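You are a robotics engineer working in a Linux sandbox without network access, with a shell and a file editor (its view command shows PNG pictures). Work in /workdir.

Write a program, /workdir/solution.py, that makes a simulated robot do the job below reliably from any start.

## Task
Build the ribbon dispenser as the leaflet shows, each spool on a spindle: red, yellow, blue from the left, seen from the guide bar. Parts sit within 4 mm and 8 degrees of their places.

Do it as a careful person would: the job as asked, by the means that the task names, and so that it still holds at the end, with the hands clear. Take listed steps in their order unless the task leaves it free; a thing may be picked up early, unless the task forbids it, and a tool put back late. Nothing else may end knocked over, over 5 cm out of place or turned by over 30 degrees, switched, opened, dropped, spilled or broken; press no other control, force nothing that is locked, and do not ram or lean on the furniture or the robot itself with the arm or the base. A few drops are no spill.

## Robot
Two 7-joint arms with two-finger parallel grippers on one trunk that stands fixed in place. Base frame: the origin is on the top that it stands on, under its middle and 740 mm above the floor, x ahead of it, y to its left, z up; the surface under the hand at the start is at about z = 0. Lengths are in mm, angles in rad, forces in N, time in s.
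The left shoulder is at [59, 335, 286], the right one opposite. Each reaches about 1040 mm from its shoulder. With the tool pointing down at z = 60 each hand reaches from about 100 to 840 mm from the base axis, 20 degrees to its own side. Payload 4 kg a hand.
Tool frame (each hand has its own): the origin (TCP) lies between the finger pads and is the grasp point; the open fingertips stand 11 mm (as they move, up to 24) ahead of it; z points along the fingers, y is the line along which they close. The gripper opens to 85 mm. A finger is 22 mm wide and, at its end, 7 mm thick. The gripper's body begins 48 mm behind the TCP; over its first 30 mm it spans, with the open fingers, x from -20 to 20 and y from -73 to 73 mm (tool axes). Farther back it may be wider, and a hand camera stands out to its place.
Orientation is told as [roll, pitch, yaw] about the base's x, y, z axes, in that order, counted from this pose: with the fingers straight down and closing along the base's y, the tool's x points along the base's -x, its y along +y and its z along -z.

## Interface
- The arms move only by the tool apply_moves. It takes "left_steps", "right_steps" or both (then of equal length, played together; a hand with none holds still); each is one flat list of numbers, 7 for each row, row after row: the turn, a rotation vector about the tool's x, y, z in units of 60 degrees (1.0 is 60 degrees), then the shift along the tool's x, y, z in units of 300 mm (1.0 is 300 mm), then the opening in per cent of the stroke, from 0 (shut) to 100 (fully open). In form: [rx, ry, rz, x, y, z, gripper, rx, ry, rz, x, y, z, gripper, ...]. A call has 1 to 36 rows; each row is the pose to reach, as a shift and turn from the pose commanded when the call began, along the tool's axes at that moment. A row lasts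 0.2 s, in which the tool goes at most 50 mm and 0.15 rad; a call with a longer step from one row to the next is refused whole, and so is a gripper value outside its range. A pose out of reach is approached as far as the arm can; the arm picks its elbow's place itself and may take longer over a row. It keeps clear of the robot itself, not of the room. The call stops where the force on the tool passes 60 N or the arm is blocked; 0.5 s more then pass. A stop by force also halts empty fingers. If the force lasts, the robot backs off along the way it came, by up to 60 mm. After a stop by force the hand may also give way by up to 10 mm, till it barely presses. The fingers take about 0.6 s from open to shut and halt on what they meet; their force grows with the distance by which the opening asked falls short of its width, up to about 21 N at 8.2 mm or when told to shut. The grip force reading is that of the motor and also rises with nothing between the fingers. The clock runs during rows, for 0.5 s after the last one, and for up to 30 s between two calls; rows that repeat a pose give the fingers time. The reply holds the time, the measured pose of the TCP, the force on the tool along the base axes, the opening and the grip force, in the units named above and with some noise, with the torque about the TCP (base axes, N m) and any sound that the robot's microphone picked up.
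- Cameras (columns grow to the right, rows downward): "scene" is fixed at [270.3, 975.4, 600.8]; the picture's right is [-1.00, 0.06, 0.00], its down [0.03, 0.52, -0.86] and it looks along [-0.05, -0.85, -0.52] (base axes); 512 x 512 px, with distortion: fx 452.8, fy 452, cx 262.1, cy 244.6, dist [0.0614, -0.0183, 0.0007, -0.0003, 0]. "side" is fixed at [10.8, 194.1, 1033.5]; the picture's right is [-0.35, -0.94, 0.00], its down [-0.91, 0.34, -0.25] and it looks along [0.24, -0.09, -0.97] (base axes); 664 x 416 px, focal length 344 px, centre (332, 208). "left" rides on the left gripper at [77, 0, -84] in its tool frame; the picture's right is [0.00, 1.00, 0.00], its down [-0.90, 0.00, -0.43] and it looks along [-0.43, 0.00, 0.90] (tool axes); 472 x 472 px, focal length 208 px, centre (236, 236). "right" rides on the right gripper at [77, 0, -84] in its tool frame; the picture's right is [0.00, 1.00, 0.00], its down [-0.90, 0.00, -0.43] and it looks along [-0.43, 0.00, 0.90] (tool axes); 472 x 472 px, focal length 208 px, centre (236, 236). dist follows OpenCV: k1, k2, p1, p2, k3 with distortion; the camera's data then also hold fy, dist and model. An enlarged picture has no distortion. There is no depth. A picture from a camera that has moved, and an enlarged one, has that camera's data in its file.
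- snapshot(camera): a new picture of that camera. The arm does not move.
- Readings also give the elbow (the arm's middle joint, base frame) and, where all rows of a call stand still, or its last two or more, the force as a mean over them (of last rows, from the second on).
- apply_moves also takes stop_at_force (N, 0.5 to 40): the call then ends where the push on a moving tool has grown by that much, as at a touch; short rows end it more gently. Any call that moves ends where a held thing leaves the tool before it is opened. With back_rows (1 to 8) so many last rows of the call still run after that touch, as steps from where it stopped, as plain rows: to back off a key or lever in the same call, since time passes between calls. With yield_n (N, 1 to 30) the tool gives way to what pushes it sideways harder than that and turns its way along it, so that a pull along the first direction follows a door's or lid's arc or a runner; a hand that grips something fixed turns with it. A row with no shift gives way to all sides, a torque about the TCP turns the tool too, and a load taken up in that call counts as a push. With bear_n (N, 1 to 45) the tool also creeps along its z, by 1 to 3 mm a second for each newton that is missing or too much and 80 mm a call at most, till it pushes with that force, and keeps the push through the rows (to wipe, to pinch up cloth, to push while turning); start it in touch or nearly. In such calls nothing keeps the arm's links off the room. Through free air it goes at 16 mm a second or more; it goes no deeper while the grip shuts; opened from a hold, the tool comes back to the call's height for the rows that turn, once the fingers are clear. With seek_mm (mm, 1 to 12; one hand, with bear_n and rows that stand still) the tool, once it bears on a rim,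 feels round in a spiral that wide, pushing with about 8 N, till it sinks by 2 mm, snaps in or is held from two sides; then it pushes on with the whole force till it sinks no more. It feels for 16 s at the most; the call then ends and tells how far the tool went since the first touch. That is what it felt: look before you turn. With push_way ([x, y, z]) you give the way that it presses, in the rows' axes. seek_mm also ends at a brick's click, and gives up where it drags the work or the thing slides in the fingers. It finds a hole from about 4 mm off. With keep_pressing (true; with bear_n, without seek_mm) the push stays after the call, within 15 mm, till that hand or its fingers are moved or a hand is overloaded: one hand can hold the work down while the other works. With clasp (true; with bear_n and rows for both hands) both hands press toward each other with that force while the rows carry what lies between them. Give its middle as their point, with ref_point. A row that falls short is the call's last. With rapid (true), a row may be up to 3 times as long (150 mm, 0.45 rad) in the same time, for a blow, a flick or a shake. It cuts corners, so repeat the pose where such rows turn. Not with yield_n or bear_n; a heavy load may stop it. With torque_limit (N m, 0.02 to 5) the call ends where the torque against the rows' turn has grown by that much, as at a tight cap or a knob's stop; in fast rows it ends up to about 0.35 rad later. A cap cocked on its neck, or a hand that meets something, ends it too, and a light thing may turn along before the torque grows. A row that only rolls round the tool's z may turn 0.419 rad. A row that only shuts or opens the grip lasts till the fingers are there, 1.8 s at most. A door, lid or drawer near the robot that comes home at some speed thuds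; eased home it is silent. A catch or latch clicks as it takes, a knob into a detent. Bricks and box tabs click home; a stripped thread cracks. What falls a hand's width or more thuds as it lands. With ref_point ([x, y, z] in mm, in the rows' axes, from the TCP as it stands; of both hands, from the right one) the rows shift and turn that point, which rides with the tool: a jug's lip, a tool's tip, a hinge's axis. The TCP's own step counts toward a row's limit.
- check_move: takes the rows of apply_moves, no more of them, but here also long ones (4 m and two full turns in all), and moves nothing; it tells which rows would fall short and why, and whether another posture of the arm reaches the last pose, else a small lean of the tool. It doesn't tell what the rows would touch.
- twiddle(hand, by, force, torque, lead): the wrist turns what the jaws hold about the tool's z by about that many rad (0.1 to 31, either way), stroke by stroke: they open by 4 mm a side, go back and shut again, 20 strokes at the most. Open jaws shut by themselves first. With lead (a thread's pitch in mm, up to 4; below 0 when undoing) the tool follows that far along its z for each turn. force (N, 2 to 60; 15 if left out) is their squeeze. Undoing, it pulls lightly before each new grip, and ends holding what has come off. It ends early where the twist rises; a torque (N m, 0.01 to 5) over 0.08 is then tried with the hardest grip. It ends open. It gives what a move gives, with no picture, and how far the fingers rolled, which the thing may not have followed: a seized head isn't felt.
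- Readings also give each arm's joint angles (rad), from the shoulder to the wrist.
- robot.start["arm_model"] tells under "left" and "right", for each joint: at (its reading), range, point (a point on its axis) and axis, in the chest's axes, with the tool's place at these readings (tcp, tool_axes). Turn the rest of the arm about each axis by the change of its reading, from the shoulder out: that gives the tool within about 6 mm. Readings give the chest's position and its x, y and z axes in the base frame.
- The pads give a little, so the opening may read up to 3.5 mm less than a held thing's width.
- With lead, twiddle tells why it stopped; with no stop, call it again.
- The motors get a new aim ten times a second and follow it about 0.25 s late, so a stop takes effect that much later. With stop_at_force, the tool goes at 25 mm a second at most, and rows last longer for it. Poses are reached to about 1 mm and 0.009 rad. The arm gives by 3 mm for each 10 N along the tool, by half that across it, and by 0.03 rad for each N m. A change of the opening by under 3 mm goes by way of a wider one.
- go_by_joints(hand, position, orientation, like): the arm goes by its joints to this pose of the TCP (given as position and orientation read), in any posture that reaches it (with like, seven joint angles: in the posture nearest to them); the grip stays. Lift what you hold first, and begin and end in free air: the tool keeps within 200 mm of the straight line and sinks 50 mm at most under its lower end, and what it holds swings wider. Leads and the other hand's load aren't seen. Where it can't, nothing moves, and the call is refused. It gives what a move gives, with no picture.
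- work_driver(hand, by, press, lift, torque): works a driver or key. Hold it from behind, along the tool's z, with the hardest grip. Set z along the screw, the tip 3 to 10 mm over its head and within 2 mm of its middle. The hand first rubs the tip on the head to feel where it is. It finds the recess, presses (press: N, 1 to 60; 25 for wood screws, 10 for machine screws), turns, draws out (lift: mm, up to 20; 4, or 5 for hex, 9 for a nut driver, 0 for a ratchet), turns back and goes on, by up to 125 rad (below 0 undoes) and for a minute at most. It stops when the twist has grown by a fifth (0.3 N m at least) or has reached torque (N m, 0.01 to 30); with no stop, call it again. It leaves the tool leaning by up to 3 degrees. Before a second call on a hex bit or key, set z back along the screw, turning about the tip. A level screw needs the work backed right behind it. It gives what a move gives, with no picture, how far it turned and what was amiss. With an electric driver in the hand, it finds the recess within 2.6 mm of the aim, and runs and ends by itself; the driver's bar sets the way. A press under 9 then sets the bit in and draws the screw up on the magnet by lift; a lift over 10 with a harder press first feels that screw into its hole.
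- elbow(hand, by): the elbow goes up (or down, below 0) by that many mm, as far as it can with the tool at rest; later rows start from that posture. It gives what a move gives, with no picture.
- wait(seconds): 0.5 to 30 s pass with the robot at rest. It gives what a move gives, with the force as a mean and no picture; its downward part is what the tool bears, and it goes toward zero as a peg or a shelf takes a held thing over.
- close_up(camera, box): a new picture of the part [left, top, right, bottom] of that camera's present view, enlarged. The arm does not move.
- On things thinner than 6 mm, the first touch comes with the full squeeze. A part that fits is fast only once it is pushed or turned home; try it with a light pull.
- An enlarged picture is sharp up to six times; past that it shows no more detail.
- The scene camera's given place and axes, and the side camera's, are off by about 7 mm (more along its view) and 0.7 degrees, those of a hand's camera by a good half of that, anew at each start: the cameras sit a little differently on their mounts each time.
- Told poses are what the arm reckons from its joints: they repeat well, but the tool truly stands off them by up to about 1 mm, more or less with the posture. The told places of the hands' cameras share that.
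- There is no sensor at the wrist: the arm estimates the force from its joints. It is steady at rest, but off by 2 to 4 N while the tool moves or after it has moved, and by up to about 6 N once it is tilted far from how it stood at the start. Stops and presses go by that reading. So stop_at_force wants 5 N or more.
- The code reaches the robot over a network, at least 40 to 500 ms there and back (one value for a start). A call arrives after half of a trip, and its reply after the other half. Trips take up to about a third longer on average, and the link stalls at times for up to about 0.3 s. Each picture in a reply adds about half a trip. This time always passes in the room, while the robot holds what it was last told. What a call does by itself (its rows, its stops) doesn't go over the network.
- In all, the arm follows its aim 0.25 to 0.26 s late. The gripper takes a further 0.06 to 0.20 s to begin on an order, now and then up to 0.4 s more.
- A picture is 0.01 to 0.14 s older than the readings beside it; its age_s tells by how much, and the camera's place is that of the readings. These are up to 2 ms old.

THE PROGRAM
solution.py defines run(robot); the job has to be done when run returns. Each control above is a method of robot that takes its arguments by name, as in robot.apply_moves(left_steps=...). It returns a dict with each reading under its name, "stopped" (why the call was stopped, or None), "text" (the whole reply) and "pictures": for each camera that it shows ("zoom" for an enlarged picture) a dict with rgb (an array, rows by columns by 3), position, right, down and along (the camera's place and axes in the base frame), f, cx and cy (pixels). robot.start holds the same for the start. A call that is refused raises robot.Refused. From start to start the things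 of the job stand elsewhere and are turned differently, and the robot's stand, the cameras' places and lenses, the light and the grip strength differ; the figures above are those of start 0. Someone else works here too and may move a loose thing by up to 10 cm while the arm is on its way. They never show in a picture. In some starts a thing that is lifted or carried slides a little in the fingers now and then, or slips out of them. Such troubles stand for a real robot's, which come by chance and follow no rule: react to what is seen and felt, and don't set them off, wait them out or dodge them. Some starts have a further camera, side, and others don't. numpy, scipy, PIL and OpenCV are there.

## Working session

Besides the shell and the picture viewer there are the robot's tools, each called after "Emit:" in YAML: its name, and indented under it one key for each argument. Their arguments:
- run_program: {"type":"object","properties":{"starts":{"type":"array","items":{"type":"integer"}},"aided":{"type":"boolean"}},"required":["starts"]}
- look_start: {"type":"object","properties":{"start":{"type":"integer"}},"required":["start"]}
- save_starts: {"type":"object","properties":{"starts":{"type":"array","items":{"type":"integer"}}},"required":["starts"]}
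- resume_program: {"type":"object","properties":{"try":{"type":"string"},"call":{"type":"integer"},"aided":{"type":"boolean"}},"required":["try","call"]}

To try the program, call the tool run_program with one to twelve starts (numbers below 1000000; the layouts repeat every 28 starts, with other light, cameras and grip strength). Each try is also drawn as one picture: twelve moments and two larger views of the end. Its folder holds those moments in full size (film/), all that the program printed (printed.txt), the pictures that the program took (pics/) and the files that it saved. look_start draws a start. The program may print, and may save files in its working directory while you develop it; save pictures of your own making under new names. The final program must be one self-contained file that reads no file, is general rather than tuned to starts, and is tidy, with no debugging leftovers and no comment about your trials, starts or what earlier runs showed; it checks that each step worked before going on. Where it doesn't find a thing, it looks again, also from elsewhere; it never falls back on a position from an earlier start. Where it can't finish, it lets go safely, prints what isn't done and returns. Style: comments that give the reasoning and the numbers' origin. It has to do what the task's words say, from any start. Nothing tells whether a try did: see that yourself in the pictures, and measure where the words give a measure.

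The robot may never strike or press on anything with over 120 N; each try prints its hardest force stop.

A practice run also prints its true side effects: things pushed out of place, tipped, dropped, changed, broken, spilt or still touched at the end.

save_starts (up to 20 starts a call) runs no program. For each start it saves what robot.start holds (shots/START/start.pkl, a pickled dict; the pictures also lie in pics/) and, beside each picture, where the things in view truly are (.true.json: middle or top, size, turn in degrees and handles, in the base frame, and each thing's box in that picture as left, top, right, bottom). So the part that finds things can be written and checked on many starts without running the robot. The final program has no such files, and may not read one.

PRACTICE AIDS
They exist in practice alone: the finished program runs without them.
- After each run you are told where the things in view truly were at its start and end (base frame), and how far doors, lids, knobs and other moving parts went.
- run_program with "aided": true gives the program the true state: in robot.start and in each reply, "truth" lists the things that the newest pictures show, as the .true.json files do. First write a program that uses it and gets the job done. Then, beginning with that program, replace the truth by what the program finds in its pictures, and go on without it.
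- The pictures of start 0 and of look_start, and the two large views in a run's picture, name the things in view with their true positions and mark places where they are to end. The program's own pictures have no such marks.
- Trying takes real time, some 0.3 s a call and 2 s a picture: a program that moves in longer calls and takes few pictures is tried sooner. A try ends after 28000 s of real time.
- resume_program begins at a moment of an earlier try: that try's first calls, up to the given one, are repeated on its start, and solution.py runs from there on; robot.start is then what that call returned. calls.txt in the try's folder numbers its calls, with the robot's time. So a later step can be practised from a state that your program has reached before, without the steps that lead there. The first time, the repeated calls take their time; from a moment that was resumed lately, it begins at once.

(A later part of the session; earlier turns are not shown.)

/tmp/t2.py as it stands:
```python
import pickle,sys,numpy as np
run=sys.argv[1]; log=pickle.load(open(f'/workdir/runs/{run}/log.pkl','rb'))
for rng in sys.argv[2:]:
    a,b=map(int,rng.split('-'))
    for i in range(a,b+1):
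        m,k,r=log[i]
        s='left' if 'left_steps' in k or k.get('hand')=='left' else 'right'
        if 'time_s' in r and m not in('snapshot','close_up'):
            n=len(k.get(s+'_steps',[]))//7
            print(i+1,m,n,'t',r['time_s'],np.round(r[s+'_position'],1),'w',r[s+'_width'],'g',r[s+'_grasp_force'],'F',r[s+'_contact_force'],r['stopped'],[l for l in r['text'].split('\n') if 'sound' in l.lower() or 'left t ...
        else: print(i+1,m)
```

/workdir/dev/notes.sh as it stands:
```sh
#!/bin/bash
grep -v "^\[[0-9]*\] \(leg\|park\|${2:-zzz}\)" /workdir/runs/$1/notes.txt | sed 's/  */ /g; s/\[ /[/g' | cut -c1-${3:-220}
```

Emit:
run_program:
  starts: [311,321,312,313,314,316,319,320,322,323,324,325]

```text
start 311: the program ran to its end; ended at 563 s after 324 calls; force stops 0; side effects: none; picture: runs/023_start311/film.png
truly, at the start (base frame, mm): dispenser base middle [316.0, 54.0, 11.0], turned 166.0 degrees; dispenser cheek middle [172.0, 15.0, 37.0], turned -162.0 degrees; dispenser cheek middle [101.0, 147.0, 37.0], turned -36.0 degrees; dispenser cheek middle [90.0, 38.0, 37.0], turned 155.0 degrees; dispenser cheek middle [27.0, 152.0, 37.0], turned 174.0 degrees; spool spindle middle [170.0, -71.0, 20.0], turned 109.0 degrees; red ribbon spool middle [553.0, 61.0, 38.0], turned 116.0 degrees; spool spindle middle [185.0, -113.0, 20.0], turned -70.0 degrees; yellow ribbon spool middle [591.0, -18.0, 38.0], turned 116.0 degrees; spool spindle middle [200.0, -156.0, 20.0], turned 110.0 degrees; blue ribbon spool middle [514.0, 140.0, 38.0], turned 116.0 degrees; guide bar middle [343.0, -142.0, 10.0], turned -27.0 degrees; leaflet middle [450.0, -334.0, 133.0], turned -177.0 degrees; spool rest middle [552.0, 63.0, 8.0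], turned -154.0 degrees; spindle rest middle [185.0, -113.0, 10.0], turned -161.0 degrees
truly, at the end (base frame, mm): dispenser base middle [316.0, 54.0, 11.0], turned 166.0 degrees; dispenser cheek middle [386.0, 37.0, 47.0], turned 167.0 degrees; dispenser cheek middle [339.0, 48.0, 47.0], turned 167.0 degrees; dispenser cheek middle [246.0, 71.0, 47.0], turned 166.0 degrees; dispenser cheek middle [292.0, 59.0, 47.0], turned 166.0 degrees; spool spindle middle [360.0, 31.0, 68.0], turned -104.0 degrees; red ribbon spool middle [359.0, 31.0, 67.0], turned -104.0 degrees; spool spindle middle [312.0, 42.0, 68.0], turned 77.0 degrees; yellow ribbon spool middle [313.0, 42.0, 67.0], turned 77.0 degrees; spool spindle middle [266.0, 53.0, 68.0], turned -103.0 degrees; blue ribbon spool middle [266.0, 53.0, 67.0], turned 77.0 degrees; guide bar middle [323.0, 84.0, 52.0], turned -14.0 degrees; spindle rest middle [185.0, -114.0, 10.0], turned -161.0 degrees; spool rest middle [552.0, 63.0, 8.0], turned -154.0 degrees; leaflet middle [450.0, -334.0, 133.0], turned -177.0 degrees
The dispenser is built.
real s 735 cpu 77

start 321: the program ran to its end; ended at 764 s after 330 calls; force stops 0; side effects: none; picture: runs/023_start321/film.png
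truly, at the start (base frame, mm): dispenser base middle [263.0, 144.0, 11.0], turned 92.0 degrees; dispenser cheek middle [297.0, -14.0, 37.0], turned -80.0 degrees; dispenser cheek middle [245.0, -87.0, 37.0], turned 100.0 degrees; dispenser cheek middle [148.0, -156.0, 37.0], turned -106.0 degrees; dispenser cheek middle [375.0, -149.0, 37.0], turned -71.0 degrees; spool spindle middle [445.0, -85.0, 20.0], turned -148.0 degrees; red ribbon spool middle [347.0, 388.0, 38.0], turned -159.0 degrees; spool spindle middle [482.0, -62.0, 20.0], turned 33.0 degrees; yellow ribbon spool middle [429.0, 420.0, 38.0], turned -159.0 degrees; spool spindle middle [521.0, -37.0, 20.0], turned -147.0 degrees; blue ribbon spool middle [265.0, 356.0, 38.0], turned -159.0 degrees; guide bar middle [402.0, 97.0, 10.0], turned 72.0 degrees; leaflet middle [604.0, 218.0, 133.0], turned -92.0 degrees; spool rest middle [345.0, 387.0, 8.0], turned -69.0 degrees; spindle rest middle [483.0, -62.0, 10.0], turned -58.0 degrees; ribbon carton middle [660.0, 600.0, 40.0], turned -87.0 degrees
truly, at the end (base frame, mm): dispenser base middle [263.0, 144.0, 11.0], turned 92.0 degrees; dispenser cheek middle [267.0, 72.0, 47.0], turned 92.0 degrees; dispenser cheek middle [265.0, 120.0, 47.0], turned 92.0 degrees; dispenser cheek middle [263.0, 168.0, 47.0], turned 92.0 degrees; dispenser cheek middle [261.0, 216.0, 47.0], turned 92.0 degrees; spool spindle middle [254.0, 95.0, 68.0], turned 2.0 degrees; red ribbon spool middle [254.0, 95.0, 67.0], turned 2.0 degrees; spool spindle middle [251.0, 143.0, 68.0], turned 2.0 degrees; yellow ribbon spool middle [251.0, 142.0, 67.0], turned 2.0 degrees; spool spindle middle [250.0, 192.0, 68.0], turned 3.0 degrees; blue ribbon spool middle [250.0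, 191.0, 67.0], turned 3.0 degrees; guide bar middle [294.0, 145.0, 52.0], turned 92.0 degrees; spool rest middle [345.0, 387.0, 8.0], turned -69.0 degrees; leaflet middle [604.0, 218.0, 133.0], turned -92.0 degrees; spindle rest middle [482.0, -62.0, 10.0], turned -58.0 degrees
The dispenser is built.
real s 787 cpu 65

start 312: the program ran to its end; ended at 722 s after 360 calls; force stops 0; side effects: none; picture: runs/023_start312/film.png
truly, at the start (base frame, mm): dispenser base middle [237.0, 245.0, 11.0], turned -173.0 degrees; dispenser cheek middle [214.0, -36.0, 37.0], turned -101.0 degrees; dispenser cheek middle [146.0, -92.0, 37.0], turned 114.0 degrees; dispenser cheek middle [281.0, -133.0, 37.0], turned -75.0 degrees; dispenser cheek middle [122.0, -217.0, 37.0], turned -83.0 degrees; spool spindle middle [238.0, 17.0, 20.0], turned -169.0 degrees; red ribbon spool middle [250.0, 395.0, 38.0], turned 167.0 degrees; spool spindle middle [281.0, 26.0, 20.0], turned 12.0 degrees; yellow ribbon spool middle [335.0, 376.0, 38.0], turned 167.0 degrees; spool spindle middle [326.0, 35.0, 20.0], turned -168.0 degrees; blue ribbon spool middle [164.0, 415.0, 38.0], turned 167.0 degrees; guide bar middle [392.0, 97.0, 10.0], turned -101.0 degrees; spindle rest middle [281.0, 26.0, 10.0], turned -79.0 degrees; leaflet middle [557.0, 234.0, 133.0], turned -91.0 degrees; spool rest middle [247.0, 396.0, 8.0], turned -103.0 degrees; ribbon carton middle [660.0, 600.0, 40.0], turned -87.0 degrees
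truly, at the end (base frame, mm): dispenser base middle [237.0, 246.0, 11.0], turned -174.0 degrees; dispenser cheek middle [213.0, 243.0, 47.0], turned -173.0 degrees; dispenser cheek middle [260.0, 249.0, 47.0], turned -173.0 degrees; dispenser cheek middle [308.0, 254.0, 47.0], turned -173.0 degrees; dispenser cheek middle [165.0, 238.0, 47.0], turned -173.0 degrees; spool spindle middle [191.0, 228.0, 68.0], turned -83.0 degrees; red ribbon spool middle [286.0, 239.0, 67.0], turned 96.0 degrees; spool spindle middle [238.0, 234.0, 68.0], turned 96.0 degrees; yellow ribbon spool middle [237.0, 234.0, 67.0], turned 96.0 degrees; spool spindle middle [286.0, 239.0, 68.0], turned -84.0 degrees; blue ribbon spool middle [191.0, 228.0, 67.0], turned 97.0 degrees; guide bar middle [233.0, 276.0, 52.0], turned -174.0 degrees; spool rest middle [248.0, 396.0, 8.0], turned -103.0 degrees; spindle rest middle [281.0, 26.0, 10.0], turned -79.0 degrees; leaflet middle [557.0, 234.0, 133.0], turned -91.0 degrees
Trouble: the cheek does not go into its place.
Trouble: the cheek has slid in the fingers.
The dispenser is built.
real s 842 cpu 83

start 313: the program ran to its end; ended at 732 s after 335 calls; force stops 0; side effects: none; picture: runs/023_start313/film.png
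truly, at the start (base frame, mm): dispenser base middle [181.0, 239.0, 11.0], turned -132.0 degrees; dispenser cheek middle [79.0, 118.0, 37.0], turned -133.0 degrees; dispenser cheek middle [33.0, 99.0, 37.0], turned 59.0 degrees; dispenser cheek middle [92.0, -126.0, 37.0], turned -159.0 degrees; dispenser cheek middle [18.0, -155.0, 37.0], turned -117.0 degrees; spool spindle middle [133.0, -58.0, 20.0], turned 171.0 degrees; red ribbon spool middle [432.0, 322.0, 38.0], turned 156.0 degrees; spool spindle middle [176.0, -65.0, 20.0], turned -8.0 degrees; yellow ribbon spool middle [512.0, 287.0, 38.0], turned 156.0 degrees; spool spindle middle [222.0, -72.0, 20.0], turned 172.0 degrees; blue ribbon spool middle [351.0, 358.0, 38.0], turned 156.0 degrees; guide bar middle [322.0, 42.0, 10.0], turned 66.0 degrees; leaflet middle [526.0, -95.0, 133.0], turned -134.0 degrees; spindle rest middle [177.0, -65.0, 10.0], turned -99.0 degrees; spool rest middle [430.0, 323.0, 8.0], turned -114.0 degrees
truly, at the end (base frame, mm): dispenser base middle [181.0, 239.0, 11.0], turned -132.0 degrees; dispenser cheek middle [132.0, 186.0, 47.0], turned 48.0 degrees; dispenser cheek middle [229.0, 292.0, 47.0], turned 48.0 degrees; dispenser cheek middle [197.0, 257.0, 47.0], turned 48.0 degrees; dispenser cheek middle [164.0, 221.0, 47.0], turned 48.0 degrees; spool spindle middle [204.0, 283.0, 68.0], turned 137.0 degrees; red ribbon spool middle [140.0, 211.0, 67.0], turned 138.0 degrees; spool spindle middle [140.0, 211.0, 68.0], turned 139.0 degrees; yellow ribbon spool middle [172.0, 249.0, 67.0], turned 138.0 degrees; spool spindle middle [171.0, 248.0, 68.0], turned 138.0 degrees; blue ribbon spool middle [204.0, 283.0, 67.0], turned 137.0 degrees; guide bar middle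 [203.0, 218.0, 52.0], turned -132.0 degrees; spool rest middle [430.0, 323.0, 8.0], turned -114.0 degrees; spindle rest middle [177.0, -65.0, 10.0], turned -99.0 degrees
The dispenser is built.
real s 826 cpu 83

start 314: the program ran to its end; ended at 740 s after 354 calls; force stops 0; side effects: none; picture: runs/023_start314/film.png
truly, at the start (base frame, mm): dispenser base middle [415.0, 25.0, 11.0], turned 2.0 degrees; dispenser cheek middle [239.0, -6.0, 37.0], turned 169.0 degrees; dispenser cheek middle [227.0, 125.0, 37.0], turned -26.0 degrees; dispenser cheek middle [111.0, 160.0, 37.0], turned 157.0 degrees; dispenser cheek middle [-8.0, 170.0, 37.0], turned 162.0 degrees; spool spindle middle [172.0, -74.0, 20.0], turned 59.0 degrees; red ribbon spool middle [610.0, 17.0, 38.0], turned 96.0 degrees; spool spindle middle [150.0, -112.0, 20.0], turned -119.0 degrees; yellow ribbon spool middle [619.0, -70.0, 38.0], turned 96.0 degrees; spool spindle middle [126.0, -152.0, 20.0], turned 60.0 degrees; blue ribbon spool middle [602.0, 105.0, 38.0], turned 96.0 degrees; guide bar middle [382.0, -157.0, 10.0], turned -155.0 degrees; leaflet middle [435.0, -330.0, 133.0], turned 176.0 degrees; spool rest middle [610.0, 20.0, 8.0], turned -174.0 degrees; spindle rest middle [149.0, -113.0, 10.0], turned 149.0 degrees
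truly, at the end (base frame, mm): dispenser base middle [415.0, 26.0, 11.0], turned 1.0 degrees; dispenser cheek middle [391.0, 25.0, 47.0], turned 1.0 degrees; dispenser cheek middle [343.0, 24.0, 47.0], turned 1.0 degrees; dispenser cheek middle [439.0, 26.0, 47.0], turned 2.0 degrees; dispenser cheek middle [487.0, 28.0, 47.0], turned 2.0 degrees; spool spindle middle [366.0, 36.0, 68.0], turned -89.0 degrees; red ribbon spool middle [366.0, 36.0, 67.0], turned 91.0 degrees; spool spindle middle [415.0, 38.0, 68.0], turned 92.0 degrees; yellow ribbon spool middle [415.0, 38.0, 67.0], turned -89.0 degrees; spool spindle middle [463.0, 39.0, 68.0], turned -89.0 degrees; blue ribbon spool middle [463.0, 39.0, 67.0], turned -89.0 degrees; guide bar middle [416.0, -5.0, 52.0], turned 1.0 degrees; spool rest middle [610.0, 19.0, 8.0], turned -174.0 degrees; spindle rest middle [148.0, -114.0, 10.0], turned 150.0 degrees; leaflet middle [435.0, -330.0, 133.0], turned 176.0 degrees
Trouble: the red spool is not where it should be.
The dispenser is built.
real s 806 cpu 68

start 316: the program ran to its end; ended at 626 s after 325 calls; force stops 0; side effects: none; picture: runs/023_start316/film.png
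truly, at the start (base frame, mm): dispenser base middle [333.0, 64.0, 11.0], turned 111.0 degrees; dispenser cheek middle [189.0, 135.0, 37.0], turned 163.0 degrees; dispenser cheek middle [104.0, 150.0, 37.0], turned 21.0 degrees; dispenser cheek middle [193.0, 28.0, 37.0], turned -143.0 degrees; dispenser cheek middle [34.0, 179.0, 37.0], turned 161.0 degrees; spool spindle middle [171.0, -95.0, 20.0], turned 70.0 degrees; red ribbon spool middle [607.0, 32.0, 38.0], turned 120.0 degrees; spool spindle middle [156.0, -136.0, 20.0], turned -109.0 degrees; yellow ribbon spool middle [651.0, -44.0, 38.0], turned 120.0 degrees; spool spindle middle [140.0, -180.0, 20.0], turned 71.0 degrees; blue ribbon spool middle [564.0, 109.0, 38.0], turned 120.0 degrees; guide bar middle [325.0, -134.0, 10.0], turned 166.0 degrees; leaflet middle [460.0, -316.0, 133.0], turned 175.0 degrees; spool rest middle [606.0, 34.0, 8.0], turned -150.0 degrees; spindle rest middle [156.0, -137.0, 10.0], turned 160.0 degrees
truly, at the end (base frame, mm): dispenser base middle [333.0, 64.0, 11.0], turned 111.0 degrees; dispenser cheek middle [307.0, 131.0, 47.0], turned -69.0 degrees; dispenser cheek middle [325.0, 86.0, 47.0], turned -69.0 degrees; dispenser cheek middle [342.0, 42.0, 47.0], turned -70.0 degrees; dispenser cheek middle [358.0, -3.0, 47.0], turned -70.0 degrees; spool spindle middle [327.0, 113.0, 68.0], turned -158.0 degrees; red ribbon spool middle [327.0, 113.0, 67.0], turned 21.0 degrees; spool spindle middle [361.0, 23.0, 68.0], turned -160.0 degrees; yellow ribbon spool middle [345.0, 69.0, 67.0], turned -159.0 degrees; spool spindle middle [345.0, 69.0, 68.0], turned 21.0 degrees; blue ribbon spool middle [361.0, 24.0, 67.0], turned -160.0 degrees; guide bar middle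 [304.0, 53.0, 52.0], turned 111.0 degrees; spindle rest middle [156.0, -137.0, 10.0], turned 160.0 degrees; spool rest middle [606.0, 34.0, 8.0], turned -150.0 degrees; leaflet middle [460.0, -316.0, 133.0], turned 175.0 degrees
The dispenser is built.
real s 722 cpu 65

start 319: the program ran to its end; ended at 676 s after 346 calls; force stops 0; side effects: none; picture: runs/023_start319/film.png
truly, at the start (base frame, mm): dispenser base middle [245.0, 229.0, 11.0], turned 177.0 degrees; dispenser cheek middle [126.0, 47.0, 37.0], turned -98.0 degrees; dispenser cheek middle [235.0, -32.0, 37.0], turned 106.0 degrees; dispenser cheek middle [122.0, -116.0, 37.0], turned -124.0 degrees; dispenser cheek middle [260.0, -130.0, 37.0], turned -103.0 degrees; spool spindle middle [341.0, -81.0, 20.0], turned -175.0 degrees; red ribbon spool middle [256.0, 389.0, 38.0], turned 178.0 degrees; spool spindle middle [384.0, -76.0, 20.0], turned 7.0 degrees; yellow ribbon spool middle [344.0, 386.0, 38.0], turned 178.0 degrees; spool spindle middle [430.0, -72.0, 20.0], turned -174.0 degrees; blue ribbon spool middle [168.0, 392.0, 38.0], turned 178.0 degrees; guide bar middle [436.0, 144.0, 10.0], turned 77.0 degrees; spindle rest middle [385.0, -76.0, 10.0], turned -84.0 degrees; ribbon carton middle [660.0, 600.0, 40.0], turned -87.0 degrees; leaflet middle [618.0, 236.0, 133.0], turned -95.0 degrees; spool rest middle [254.0, 389.0, 8.0], turned -92.0 degrees
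truly, at the end (base frame, mm): dispenser base middle [245.0, 229.0, 11.0], turned 177.0 degrees; dispenser cheek middle [269.0, 228.0, 47.0], turned 177.0 degrees; dispenser cheek middle [221.0, 230.0, 47.0], turned 177.0 degrees; dispenser cheek middle [317.0, 225.0, 47.0], turned 177.0 degrees; dispenser cheek middle [173.0, 232.0, 47.0], turned 177.0 degrees; spool spindle middle [293.0, 215.0, 68.0], turned -93.0 degrees; red ribbon spool middle [292.0, 215.0, 67.0], turned -93.0 degrees; spool spindle middle [245.0, 216.0, 68.0], turned 87.0 degrees; yellow ribbon spool middle [243.0, 216.0, 67.0], turned 87.0 degrees; spool spindle middle [197.0, 219.0, 68.0], turned 87.0 degrees; blue ribbon spool middle [197.0, 220.0, 67.0], turned 87.0 degrees; guide bar middle [246.0, 260.0, 52.0], turned -3.0 degrees; spool rest middle [254.0, 389.0, 8.0], turned -92.0 degrees; leaflet middle [618.0, 236.0, 133.0], turned -95.0 degrees; spindle rest middle [384.0, -76.0, 10.0], turned -85.0 degrees
Trouble: the cheek has slid in the fingers.
Trouble: the spindle has slid in the fingers.
The dispenser is built.
real s 843 cpu 95

start 320: the program ran to its end; ended at 666 s after 336 calls; force stops 0; side effects: none; picture: runs/023_start320/film.png
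truly, at the start (base frame, mm): dispenser base middle [180.0, 127.0, 11.0], turned 39.0 degrees; dispenser cheek middle [179.0, -89.0, 37.0], turned -75.0 degrees; dispenser cheek middle [288.0, -135.0, 37.0], turned 97.0 degrees; dispenser cheek middle [174.0, -179.0, 37.0], turned -67.0 degrees; dispenser cheek middle [198.0, -297.0, 37.0], turned -128.0 degrees; spool spindle middle [377.0, -167.0, 20.0], turned 159.0 degrees; red ribbon spool middle [248.0, 311.0, 38.0], turned -172.0 degrees; spool spindle middle [418.0, -183.0, 20.0], turned -20.0 degrees; yellow ribbon spool middle [335.0, 323.0, 38.0], turned -172.0 degrees; spool spindle middle [461.0, -199.0, 20.0], turned 160.0 degrees; blue ribbon spool middle [160.0, 299.0, 38.0], turned -172.0 degrees; guide bar middle [408.0, -5.0, 10.0], turned 128.0 degrees; spindle rest middle [419.0, -183.0, 10.0], turned -111.0 degrees; leaflet middle [631.0, 138.0, 133.0], turned -88.0 degrees; bow carton middle [660.0, -380.0, 55.0], turned -98.0 degrees; spool rest middle [245.0, 311.0, 8.0], turned -82.0 degrees
truly, at the end (base frame, mm): dispenser base middle [180.0, 127.0, 11.0], turned 39.0 degrees; dispenser cheek middle [235.0, 172.0, 47.0], turned -141.0 degrees; dispenser cheek middle [198.0, 142.0, 47.0], turned -141.0 degrees; dispenser cheek middle [161.0, 112.0, 47.0], turned -141.0 degrees; dispenser cheek middle [123.0, 82.0, 47.0], turned -141.0 degrees; spool spindle middle [224.0, 147.0, 68.0], turned 129.0 degrees; red ribbon spool middle [225.0, 148.0, 67.0], turned 129.0 degrees; spool spindle middle [187.0, 117.0, 68.0], turned -51.0 degrees; yellow ribbon spool middle [186.0, 118.0, 67.0], turned 129.0 degrees; spool spindle middle [150.0, 88.0, 68.0], turned 129.0 degrees; blue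 ribbon spool middle [149.0, 88.0, 67.0], turned 129.0 degrees; guide bar middle [160.0, 150.0, 52.0], turned -141.0 degrees; spool rest middle [246.0, 311.0, 8.0], turned -82.0 degrees; spindle rest middle [418.0, -182.0, 10.0], turned -111.0 degrees
The dispenser is built.
real s 760 cpu 77

start 322: the program ran to its end; ended at 993 s after 473 calls; force stops 0; side effects: none; picture: runs/023_start322/film.png
truly, at the start (base frame, mm): dispenser base middle [138.0, 155.0, 11.0], turned 153.0 degrees; dispenser cheek middle [107.0, 24.0, 37.0], turned -108.0 degrees; dispenser cheek middle [256.0, -37.0, 37.0], turned 113.0 degrees; dispenser cheek middle [240.0, -93.0, 37.0], turned -77.0 degrees; dispenser cheek middle [139.0, -89.0, 37.0], turned -109.0 degrees; spool spindle middle [350.0, 3.0, 20.0], turned 146.0 degrees; red ribbon spool middle [179.0, 442.0, 38.0], turned 175.0 degrees; spool spindle middle [386.0, -21.0, 20.0], turned -32.0 degrees; yellow ribbon spool middle [267.0, 434.0, 38.0], turned 175.0 degrees; spool spindle middle [425.0, -46.0, 20.0], turned 148.0 degrees; blue ribbon spool middle [92.0, 450.0, 38.0], turned 175.0 degrees; guide bar middle [293.0, 318.0, 10.0], turned 6.0 degrees; spindle rest middle [387.0, -21.0, 10.0], turned -123.0 degrees; ribbon carton middle [610.0, 650.0, 40.0], turned -87.0 degrees; leaflet middle [587.0, 174.0, 133.0], turned -92.0 degrees; spool rest middle [177.0, 442.0, 8.0], turned -95.0 degrees
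truly, at the end (base frame, mm): dispenser base middle [138.0, 155.0, 11.0], turned 153.0 degrees; dispenser cheek middle [202.0, 122.0, 47.0], turned 153.0 degrees; dispenser cheek middle [74.0, 188.0, 47.0], turned 153.0 degrees; dispenser cheek middle [117.0, 166.0, 47.0], turned 153.0 degrees; dispenser cheek middle [160.0, 144.0, 47.0], turned 153.0 degrees; spool spindle middle [90.0, 166.0, 68.0], turned 62.0 degrees; red ribbon spool middle [175.0, 123.0, 67.0], turned -116.0 degrees; spool spindle middle [133.0, 143.0, 68.0], turned 63.0 degrees; yellow ribbon spool middle [134.0, 143.0, 67.0], turned 63.0 degrees; spool spindle middle [175.0, 123.0, 68.0], turned 64.0 degrees; blue ribbon spool middle [89.0, 166.0, 67.0], turned -118.0 degrees; guide bar middle [153.0, 182.0, 52.0], turned 153.0 degrees; spool rest middle [177.0, 442.0, 8.0], turned -95.0 degrees; spindle rest middle [387.0, -21.0, 10.0], turned -123.0 degrees
Trouble: drawing back: the spindle has left the fingers.
Trouble: drawing back: the spindle has left the fingers.
Trouble: the spindle does not go into the yellow spool.
Trouble: the yellow spool has slid in the fingers.
The dispenser is built.
real s 1027 cpu 127

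start 323: the program ran to its end; ended at 707 s after 354 calls; force stops 0; side effects: none; picture: runs/023_start323/film.png
truly, at the start (base frame, mm): dispenser base middle [303.0, 215.0, 11.0], turned -43.0 degrees; dispenser cheek middle [95.0, 165.0, 37.0], turned -161.0 degrees; dispenser cheek middle [69.0, 77.0, 37.0], turned 35.0 degrees; dispenser cheek middle [156.0, 51.0, 37.0], turned -145.0 degrees; dispenser cheek middle [172.0, -64.0, 37.0], turned -153.0 degrees; spool spindle middle [246.0, 14.0, 20.0], turned 107.0 degrees; red ribbon spool middle [498.0, 382.0, 38.0], turned 152.0 degrees; spool spindle middle [259.0, -28.0, 20.0], turned -71.0 degrees; yellow ribbon spool middle [576.0, 341.0, 38.0], turned 152.0 degrees; spool spindle middle [273.0, -72.0, 20.0], turned 109.0 degrees; blue ribbon spool middle [420.0, 423.0, 38.0], turned 152.0 degrees; guide bar middle [521.0, 182.0, 10.0], turned 41.0 degrees; spool rest middle [496.0, 383.0, 8.0], turned -118.0 degrees; leaflet middle [535.0, -75.0, 133.0], turned -131.0 degrees; spindle rest middle [260.0, -28.0, 10.0], turned -162.0 degrees
truly, at the end (base frame, mm): dispenser base middle [303.0, 215.0, 11.0], turned -43.0 degrees; dispenser cheek middle [250.0, 264.0, 47.0], turned -43.0 degrees; dispenser cheek middle [355.0, 166.0, 47.0], turned -43.0 degrees; dispenser cheek middle [285.0, 231.0, 47.0], turned -43.0 degrees; dispenser cheek middle [320.0, 198.0, 47.0], turned -43.0 degrees; spool spindle middle [346.0, 191.0, 68.0], turned -133.0 degrees; red ribbon spool middle [275.0, 257.0, 67.0], turned 47.0 degrees; spool spindle middle [311.0, 224.0, 68.0], turned -133.0 degrees; yellow ribbon spool middle [311.0, 224.0, 67.0], turned -133.0 degrees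; spool spindle middle [276.0, 256.0, 68.0], turned 47.0 degrees; blue ribbon spool middle [345.0, 191.0, 67.0], turned -133.0 degrees; guide bar middle [282.0, 192.0, 52.0], turned -43.0 degrees; spindle rest middle [259.0, -27.0, 10.0], turned -162.0 degrees; spool rest middle [496.0, 383.0, 8.0], turned -118.0 degrees; leaflet middle [535.0, -75.0, 133.0], turned -131.0 degrees
Trouble: the bar is not where it should be.
The dispenser is built.
real s 780 cpu 69

start 324: the program ran to its end; ended at 598 s after 328 calls; force stops 0; side effects: none; picture: runs/023_start324/film.png
truly, at the start (base frame, mm): dispenser base middle [276.0, -269.0, 11.0], turned -52.0 degrees; dispenser cheek middle [440.0, -322.0, 37.0], turned -63.0 degrees; dispenser cheek middle [421.0, -436.0, 37.0], turned 129.0 degrees; dispenser cheek middle [465.0, -476.0, 37.0], turned -46.0 degrees; dispenser cheek middle [601.0, -414.0, 37.0], turned -68.0 degrees; spool spindle middle [518.0, -332.0, 20.0], turned -142.0 degrees; red ribbon spool middle [134.0, -61.0, 38.0], turned -153.0 degrees; spool spindle middle [553.0, -306.0, 20.0], turned 39.0 degrees; yellow ribbon spool middle [212.0, -20.0, 38.0], turned -153.0 degrees; spool spindle middle [589.0, -277.0, 20.0], turned -141.0 degrees; blue ribbon spool middle [56.0, -101.0, 38.0], turned -153.0 degrees; guide bar middle [362.0, -145.0, 10.0], turned 136.0 degrees; leaflet middle [484.0, 106.0, 133.0], turned -39.0 degrees; spindle rest middle [554.0, -305.0, 10.0], turned -52.0 degrees
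truly, at the end (base frame, mm): dispenser base middle [276.0, -269.0, 11.0], turned -52.0 degrees; dispenser cheek middle [261.0, -251.0, 47.0], turned -52.0 degrees; dispenser cheek middle [320.0, -326.0, 47.0], turned -52.0 degrees; dispenser cheek middle [232.0, -212.0, 47.0], turned -52.0 degrees; dispenser cheek middle [290.0, -288.0, 47.0], turned -52.0 degrees; spool spindle middle [256.0, -224.0, 68.0], turned -142.0 degrees; red ribbon spool middle [257.0, -224.0, 67.0], turned -142.0 degrees; spool spindle middle [285.0, -263.0, 68.0], turned 38.0 degrees; yellow ribbon spool middle [286.0, -263.0, 67.0], turned 38.0 degrees; spool spindle middle [314.0, -300.0, 68.0], turned -142.0 degrees; blue ribbon spool middle [314.0, -300.0, 67.0], turned -142.0 degrees; guide bar middle [252.0, -289.0, 52.0], turned 128.0 degrees; spool rest middle [132.0, -62.0, 8.0], turned -63.0 degrees; spindle rest middle [553.0, -306.0, 10.0], turned -52.0 degrees; leaflet middle [484.0, 106.0, 133.0], turned -39.0 degrees
The dispenser is built.
real s 716 cpu 70

start 325: the program ran to its end; ended at 625 s after 332 calls; force stops 0; side effects: none; picture: runs/023_start325/film.png
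truly, at the start (base frame, mm): dispenser base middle [223.0, 233.0, 11.0], turned -28.0 degrees; dispenser cheek middle [180.0, 89.0, 37.0], turned -114.0 degrees; dispenser cheek middle [150.0, 35.0, 37.0], turned 66.0 degrees; dispenser cheek middle [100.0, 8.0, 37.0], turned -147.0 degrees; dispenser cheek middle [109.0, -142.0, 37.0], turned -106.0 degrees; spool spindle middle [240.0, 25.0, 20.0], turned 145.0 degrees; red ribbon spool middle [363.0, 355.0, 38.0], turned 156.0 degrees; spool spindle middle [276.0, 0.0, 20.0], turned -34.0 degrees; yellow ribbon spool middle [443.0, 319.0, 38.0], turned 156.0 degrees; spool spindle middle [314.0, -26.0, 20.0], turned 146.0 degrees; blue ribbon spool middle [282.0, 391.0, 38.0], turned 156.0 degrees; guide bar middle [388.0, 93.0, 10.0], turned -127.0 degrees; leaflet middle [560.0, 12.0, 133.0], turned -138.0 degrees; spindle rest middle [277.0, 0.0, 10.0], turned -125.0 degrees; spool rest middle [361.0, 356.0, 8.0], turned -114.0 degrees
truly, at the end (base frame, mm): dispenser base middle [223.0, 233.0, 11.0], turned -28.0 degrees; dispenser cheek middle [202.0, 245.0, 47.0], turned 152.0 degrees; dispenser cheek middle [244.0, 222.0, 47.0], turned 152.0 degrees; dispenser cheek middle [287.0, 199.0, 47.0], turned 152.0 degrees; dispenser cheek middle [160.0, 267.0, 47.0], turned 152.0 degrees; spool spindle middle [260.0, 200.0, 68.0], turned 62.0 degrees; red ribbon spool middle [259.0, 201.0, 67.0], turned 62.0 degrees; spool spindle middle [218.0, 223.0, 68.0], turned 62.0 degrees; yellow ribbon spool middle [218.0, 223.0, 67.0], turned 62.0 degrees; spool spindle middle [175.0, 246.0, 68.0], turned 62.0 degrees; blue ribbon spool middle [176.0, 245.0, 67.0], turned 62.0 degrees; guide bar middle [238.0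, 260.0, 52.0], turned 152.0 degrees; spool rest middle [361.0, 355.0, 8.0], turned -114.0 degrees; spindle rest middle [277.0, 0.0, 10.0], turned -125.0 degrees; leaflet middle [560.0, 12.0, 133.0], turned -138.0 degrees
The dispenser is built.
real s 888 cpu 143
```

```bash
cd /workdir; cat /tmp/k3a.txt /tmp/k3b.txt | awk '{print $1,$2,$3,$4}' | tr '\n' ';'; echo; cat /tmp/k3a.txt /tmp/k3b.txt | grep -E 'HOPELESS|SHOVE|DRAG|LOOK|TROUBLE|Error' | cut -c1-400; for r in 312 322 314 323; do echo == $r; bash dev/notes.sh 023_start$r 'review\|load free' 200 | grep -B4 -A1 TROUBLE | cut -c1-170; done
```

```text
0 True ok 12s;2 True ok 48s;4 True ok 29s;6 True ok 6s;8 True ok 8s;10 True ok 30s;12 True ok 24s;14 True ok 27s;16 True ok 14s;18 True ok 6s;20 True ok 55s;22 True ok 5s;24 True ok 11s;26 True ok 30s;28 True ok 39s;30 True ok 79s;32 True ok 67s;34 True ok 6s;36 True ok 7s;38 True ok 18s;40 True ok 27s;1 True ok 21s;3 True ok 22s;5 True ok 30s;7 True ok 10s;9 True ok 13s;11 True ok 42s;13 True ok 8s;15 True ok 9s;17 True ok 83s;19 True ok 17s;21 True ok 10s;23 True ok 6s;25 True ok 21s;27 True ok 6s;29 True ok 74s;31 True ok 47s;33 True ok 52s;35 True ok 6s;37 True ok 9s;39 True ok 33s;41 True ok 11s;43 True ok 11s;45 True ok 8s;
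== 312
[97] measure base 0.95 858 [-0.13 -0.27 -0.42 -1.67 -0.38 0.76]
[99] lower stopped in row 5 (right hand): the force on the tool changed by as much as was asked; the commanded pose now lies on the row's line, as far along as the tool g
[100] load cheek 0.92 249 [-2.24 0.41 -0.37 -9.32 -46.53 0.99]
[101] seek None [0.47 -0.91 4.68] [-0.18 -0.76 8. ]
[101] TROUBLE the cheek does not go into its place
[107] load cheek 0.85 229 [-4.24 -0.24 -1.9 6.16 -88.53 -2.44]
[107] TROUBLE the cheek has slid in the fingers
[117] load cheek 0.87 227 [0.04 0.12 0.06 -2.06 1.18 -1.09]
== 322
[246] take spindle left 0.21 0. 0.
[249] measure spindle 0.9 239 [0.09 -0.14 0.51 1.11 -0.72 5.66]
[251] measure spindle 0.82 306 [-0.11 0.21 -0.68 0.37 -0.24 -2.56]
[253] width 11.5 [0.19 0.16 0.19 0. -0. 0. ]
[255] TROUBLE drawing back: the spindle has left the fingers
[264] locate spindle [((0.87, 0.72, 94), [416.0, 7.0, 6.0]), ((0.79, 0.59, 83), [405.0, 1.0, 22.0]), ((0.32, 0.84, 55), [353.0, 4.0, 21.0]), ((-0.14, 0.83, 94), [386.0, -
--
[273] take spindle left 0.21 0. 0.
[276] measure spindle 0.92 239 [0.89 -0.44 0.56 0.96 -0.63 3.39]
[278] measure spindle 0.92 306 [0.02 0.01 -0.45 0.84 -0.55 0.37]
[280] width 11.5 [0.32 0.25 0.21 0. 0. 0. ]
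[282] TROUBLE drawing back: the spindle has left the fingers
[291] locate spindle [((0.9, 0.91, 96), [370.0, 56.0, 6.0]), ((0.74, 0.52, 82), [377.0, 72.0, 21.0]), ((0.31, 0.58, 12), [73.0, -409.0, 21.0]), ((0.5, 0.0, 0), [267.0, 43
--
[322] measure yellow spool 0.92 663 [-0.4 -3.22 -0.15 0.53 -0.05 -0. ]
[322] thread 18.66 6.66 [-18.66 0.17 -0.56] [-0.49 0.6 0.94]
[324] measure yellow spool 0.97 628 [-0.03 -2.87 0.16 -0.17 0.01 0.16]
[324] thread 15. 9.52 [-15. 0.02 -0.53] [0.14 0.95 0.62]
[324] TROUBLE the spindle does not go into the yellow spool
[329] load spindle 0.87 247 [-0.08 -0.08 -0.29 0.05 21.96 -0.96]
--
[356] measure yellow spool 0.97 1003 [-0.05 0.03 -0.22 0.16 -0.01 0.26]
[357] stick 0.96 93 -1.02 [0.57, 0.96, 0.95, 0.37, 0.36, 0.29, 0.18, 0.17, 0.18]
[359] width 54.8 [0.07 -0.24 -0.21 -0. -0. -0. ]
[366] load yellow spool 0.94 627 [0.49 -0.02 3.29 -0.07 -27.81 1.01]
[366] TROUBLE the yellow spool has slid in the fingers
[370] load yellow spool 0.94 650 [-0.01 0. -0.01 -0.01 -0.16 0.21]
== 314
[141] load spindle 0.96 227 [0.14 -0.31 0.05 -0.41 -3.04 0.56]
[142] measure red spool 0.97 587 [-0.54 0.35 0.63 -0.14 1.41 -9.7 ]
[144] measure red spool 0.86 385 [-0.3 -0.15 -0.38 -0.2 2.06 -0.92]
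[147] measure red spool 0.65 475 [0.01 0.07 -0.1 0.25 -2.63 1.57]
[147] TROUBLE the red spool is not where it should be
[155] locate red spool [((0.98, 0.84, 282), [610.0, 18.0, 38.0]), ((0.97, 0.84, 283), [610.0, 18.0, 38.0]), ((1.0, 0.75, 244), [611.0, 17.0, 28.0]), ((1.0, 0.74, 243), [6
== 323
[297] seated blue spool 0.9 402 [-0.43 0.16 0.02 -3.17 -3.41 -3.21]
[297] take bar left 0.66 0.34 0.3
[300] measure bar 1. 415 [0.09 -1.47 -0.72 0.34 1.25 -5.86]
[302] measure bar 0.19 244 [0.88 -8.88 0. 0.04 -0.01 -54.93]
[302] TROUBLE the bar is not where it should be
[311] locate bar [((1.06, 0.98, 338), [527.0, 118.0, 10.0]), ((0.94, 0.88, 310), [530.0, 112.0, 9.0]), ((0.62, 0.8, 65), [638.0, 85.0, 9.0]), ((0.66, 0.59, 290), [570.0, 
```

```bash
cd /workdir && bash dev/notes.sh 023_start312 'review\|load free' 260 | awk -F'[][]' '$2>=78 && $2<=130' | sed 's/the force on the tool.*tool got//' | cut -c1-170; python3 /tmp/t2.py 023_start312 95-103;  bash dev/notes.sh 023_start322 'review\|load free' 260 | awk -F'[][]' '$2>=298 && $2<=352' | cut -c1-150
```

```text
[81] measure base 0.94 931 [0.19 0.28 0.37 1.54 0.61 -0.1 ]
[81] seated cheek 0.94 265 [0.49 0.08 0.07 2.28 -13.15 3.13]
[81] take cheek right 0.71 0.05 0.
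[84] measure cheek 0.95 494 [-0.02 -0.25 0.27 -2.01 -0.71 1.97]
[86] measure cheek 0.91 415 [0.09 -0.02 0.27 1.51 1.14 0.53]
[88] width 14. [-0.27 -0.15 -0.29 -0. -0. 0. ]
[93] load cheek 0.94 247 [0.38 -0.13 0.18 9.72 2.93 -1.83]
[94] measure base 0.92 982 [-0.58 0.16 0.11 0.2 -3.1 1.27]
[96] load cheek 0.94 250 [0.07 -0.02 0.04 0.12 1.62 -0.19]
[97] measure base 0.95 858 [-0.13 -0.27 -0.42 -1.67 -0.38 0.76]
[99] lower stopped in row 5 (right hand):  [-0.29 0.34 10.68] [0.6 0.8 -0.2]
[100] load cheek 0.92 249 [-2.24 0.41 -0.37 -9.32 -46.53 0.99]
[101] seek None [0.47 -0.91 4.68] [-0.18 -0.76 8. ]
[101] TROUBLE the cheek does not go into its place
[107] load cheek 0.85 229 [-4.24 -0.24 -1.9 6.16 -88.53 -2.44]
[107] TROUBLE the cheek has slid in the fingers
[117] load cheek 0.87 227 [0.04 0.12 0.06 -2.06 1.18 -1.09]
[118] measure base 0.94 951 [-0.04 0.73 -0.19 0.65 -1.23 -11.52]
[120] load cheek 0.87 230 [-0.01 0. -0.05 0.01 0.27 -0.03]
[121] measure base 0.92 820 [-0.19 -0.06 -0.19 0.43 -0.93 -1.31]
[123] lower None [-0.1 0.01 0.67] [0.5 -0.7 3.6]
[128] measure base 0.93 1064 [0.32 -0.17 0.15 -1.2 0.95 -0.22]
[128] seated cheek 0.96 242 [-0.22 0.13 0.07 2.71 3.9 1.61]
[128] take cheek left 2.25 28.04 0.
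96 close_up
97 close_up
98 apply_moves 2 t 233.0 [166.3 232.9  99.7] w 14.0 g 27.3 F [-0.4, -0.1, 1.3] None []
99 apply_moves 5 t 234.7 [166.9 232.6  90.3] w 14.0 g 26.9 F [0.6, 0.8, -0.2] stopped in row 5 (right hand): the force on the tool changed by as much as was asked; the commanded pose now lies on the row's line, as far along as the tool got []
100 close_up
101 apply_moves 2 t 252.5 [166.8 230.1  83.8] w 14.0 g 26.9 F [2.4, -2.8, 9.2] None []
102 apply_moves 1 t 253.4 [166.6 229.4  94.4] w 14.0 g 26.9 F [2.8, 0.6, -1.2] None []
103 apply_moves 1 t 254.3 [165.9 231.7  94.3] w 14.0 g 26.4 F [2.5, -1.3, -0.7] None []
104 apply_moves 5 t 256.0 [165.2 232.1 189.5] w 14.0 g 27.2 F [0.1, 0.5, -0.8] None []
[300] verify spindle 0.69 491 [367.39 57.33 5.89] [-2.41 1.56 -0.18 -0.35 0.22 -11.97]
[300] anyhow [0.73 0.52 0.51 0.53 0.49 0.48 0.41 0.41] 482
[300] verify free 0.73 482 [367.37 57.62 5.15] [-0.04 -1. -0.04]
[300] take spindle left 1.21 0.02 1.
[303] measure spindle 0.95 224 [0.07 -0.25 0.28 1.02 -0.75 1.84]
[305] measure spindle 0.89 303 [-0.02 -0.16 -0.41 0.07 -0.06 -0.72]
[307] width 12. [0.32 -0.22 0.11 0. 0. 0. ]
[312] load spindle 0.93 249 [0.04 -0.27 0.3 0.58 -3.06 10.03]
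[313] measure yellow spool 0.86 683 [-0.64 0.42 -0.45 -5.48 0.48 -18.35]
[315] measure yellow spool 0.94 462 [0.05 0.06 -0.29 0.87 -0.08 1.16]
[318] measure yellow spool 0.95 652 [-0.02 -2.32 0.05 -3.15 0.28 0.06]
[318] thread 33.08 2.31 [-33.08 0.03 -0.26] [0.51 2.02 0.39]
[320] measure yellow spool 0.87 663 [-0.11 -1.1 0.19 3.09 -0.27 -1.28]
[320] thread 24.96 3.42 [-24.96 0.01 -0.58] [0.44 1.36 0.7 ]
[322] measure yellow spool 0.92 663 [-0.4 -3.22 -0.15 0.53 -0.05 -0. ]
[322] thread 18.66 6.66 [-18.66 0.17 -0.56] [-0.49 0.6 0.94]
[324] measure yellow spool 0.97 628 [-0.03 -2.87 0.16 -0.17 0.01 0.16]
[324] thread 15. 9.52 [-15. 0.02 -0.53] [0.14 0.95 0.62]
[324] TROUBLE the spindle does not go into the yellow spool
[329] load spindle 0.87 247 [-0.08 -0.08 -0.29 0.05 21.96 -0.96]
[330] measure yellow spool 0.87 662 [-0.03 -0.09 0.18 -1.89 0.17 0.1 ]
[332] measure yellow spool 0.93 484 [-0.02 0.14 -0.29 0.28 -0.03 0.3 ]
[335] measure yellow spool 0.92 653 [-0.02 -0.77 -0.06 1.71 -0.16 -3.01]
[335] thread 30.85 0.77 [-30.85 0.46 -0.3 ] [0.67 2.6 0.61]
[337] measure yellow spool 0.89 666 [-0.51 -1.31 0.02 0.1 -0.01 3.91]
[337] thread 22.87 2.12 [-22.87 -0.14 -0.54] [1.13 1.94 -0.09]
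[339] measure yellow spool 0.95 644 [0.18 -2.84 0.01 0.31 -0.03 -1.01]
[339] thread 16.22 4.93 [-16.22 0.25 -0.38] [0.95 2.07 -0.01]
[341] measure yellow spool 0.98 635 [-0.48 -2. 0.06 -0.31 0.03 -0.59]
[341] thread 14.13 6.96 [-14.13 0.47 -0.24] [0.99 2.13 0.28]
[343] measure yellow spool 0.98 624 [0.15 -0.31 -0.04 1.64 -0.14 1. ]
[343] thread 12.72 7.26 [-12.71 -0.21 -0.28] [1.47 1.77 -0.71]
[348] measure yellow spool 0.94 788 [-0.06 -0.47 0.07 -0.36 0.03 -0.23]
[349] stick 0.92 90 -0.46 [0.56, 0.92, 0.76, 0.57, 0.3, 0.24, 0.2, 0.18, 0.17]
[351] take yellow spool left 1.12 12. 0.
```

```bash
cd /workdir && grep -h TROUBLE runs/0{14,15,17,18,19,20,23}_*/notes.txt | sed -E 's/^\[[0-9]+\] //; s/(red|yellow|blue) //; s/(left|right) (arm|hand)/X \2/' | cut -c1-110 | sort | uniq -c | sort -rn; cat /tmp/k3a.txt /tmp/k3b.txt | wc -l;  cat /tmp/k3a.txt /tmp/k3b.txt | grep -E 'HOPELESS|SHOVE|DRAG|LOOK|TROUBLE|Error|False' | cut -c1-400
```

```text
     60 TROUBLE the spool is not where it should be
     29 TROUBLE the spindle has slid in the fingers
     28 TROUBLE the cheek has slid in the fingers
     11 TROUBLE the spindle is not where it should be
     11 TROUBLE the X arm on its way: the cheek has left the fingers
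      9 TROUBLE the spindle does not sit in the fingers as it should
      8 TROUBLE the spindle has shifted in the spool
      8 TROUBLE drawing back: the cheek has left the fingers
      7 TROUBLE the spool has slid in the fingers
      7 TROUBLE no clear way for the X hand
      6 TROUBLE the spindle does not go into the spool
      6 TROUBLE the cheek is not where it should be
      5 TROUBLE the cheek does not go into its place
      5 TROUBLE coming down: the cheek has left the fingers
      4 TROUBLE the X arm on its way: the spindle has left the fingers
      4 TROUBLE the X arm on its way: refused: it found no way there; nothing moved
      4 TROUBLE drawing back: the bar has left the fingers
      4 TROUBLE coming down: the spindle has left the fingers
      3 TROUBLE the bar is not where it should be
      3 TROUBLE the X arm on its way: the spool has left the fingers
      3 TROUBLE the X arm on its way: the bar has left the fingers
      3 TROUBLE drawing back: the spindle has left the fingers
      3 TROUBLE coming down: the spool has left the fingers
      2 TROUBLE the cheek does not sit in the fingers as it should
      2 TROUBLE lining up: the spool has left the fingers
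      1 TROUBLE the cheek has left the fingers
      1 TROUBLE the bar has slid in the fingers
      1 TROUBLE drawing back: the spool has left the fingers
      1 TROUBLE drawing back: stopped in row 1 (X hand): the held thing left the tool; the commanded pose is now the m
45
```

```bash
ps aux | grep kin3 | head; tail -n 3 /tmp/k3a.txt /tmp/k3b.txt | cut -c1-500
```

```text
agent     9827  0.0  0.0   4320  2656 ?        S    05:22   0:00 grep kin3
==> /tmp/k3a.txt <==
36 True ok 7s cheL0(0.3) cheR0(0.3) cheR0(0.3) cheR0(0.3) spiL0(0.3) redL0(0.0) spiL0(0.0) yelL6(0.2) spiL6(0.3) bluL0(0.0) barL0(0.6) []
38 True ok 18s cheR0(0.3) cheR0(0.0) cheR0(0.0) cheL0(0.3) spiL0(0.2) redL6(0.8) spiL0(0.0) yelL0(0.2) spiL0(1.0) bluL20(1.7) barR0(0.9) []
40 True ok 27s cheL0(0.3) cheL0(0.1) cheL0(0.1) cheR28(4.2) spiR0(0.0) redR0(0.0) spiR0(0.0) yelR0(0.0) spiR0(0.6) bluR30(3.1) barR0(0.6) []

==> /tmp/k3b.txt <==
45 True ok 8s cheR0(0.3) cheR0(0.0) cheR0(0.1) cheR0(0.2) spiL0(0.3) redL0(0.4) spiL0(0.0) yelL0(0.2) spiL0(0.0) bluL0(0.0) barR0(0.9) []
47 True ok 21s cheR0(0.3) cheR0(0.0) cheR0(0.1) cheL0(0.4) spiL0(0.6) redR0(0.3) spiR0(0.0) yelR0(0.0) spiR0(0.5) bluR28(1.6) barL0(0.9) []
49 True ok 20s cheL0(0.3) cheL0(0.0) cheR0(0.3) cheR0(0.1) spiL0(0.3) redL0(0.0) spiL0(0.0) yelL0(0.6) spiL12(0.7) bluL12(2.0) barL0(0.6) []
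```

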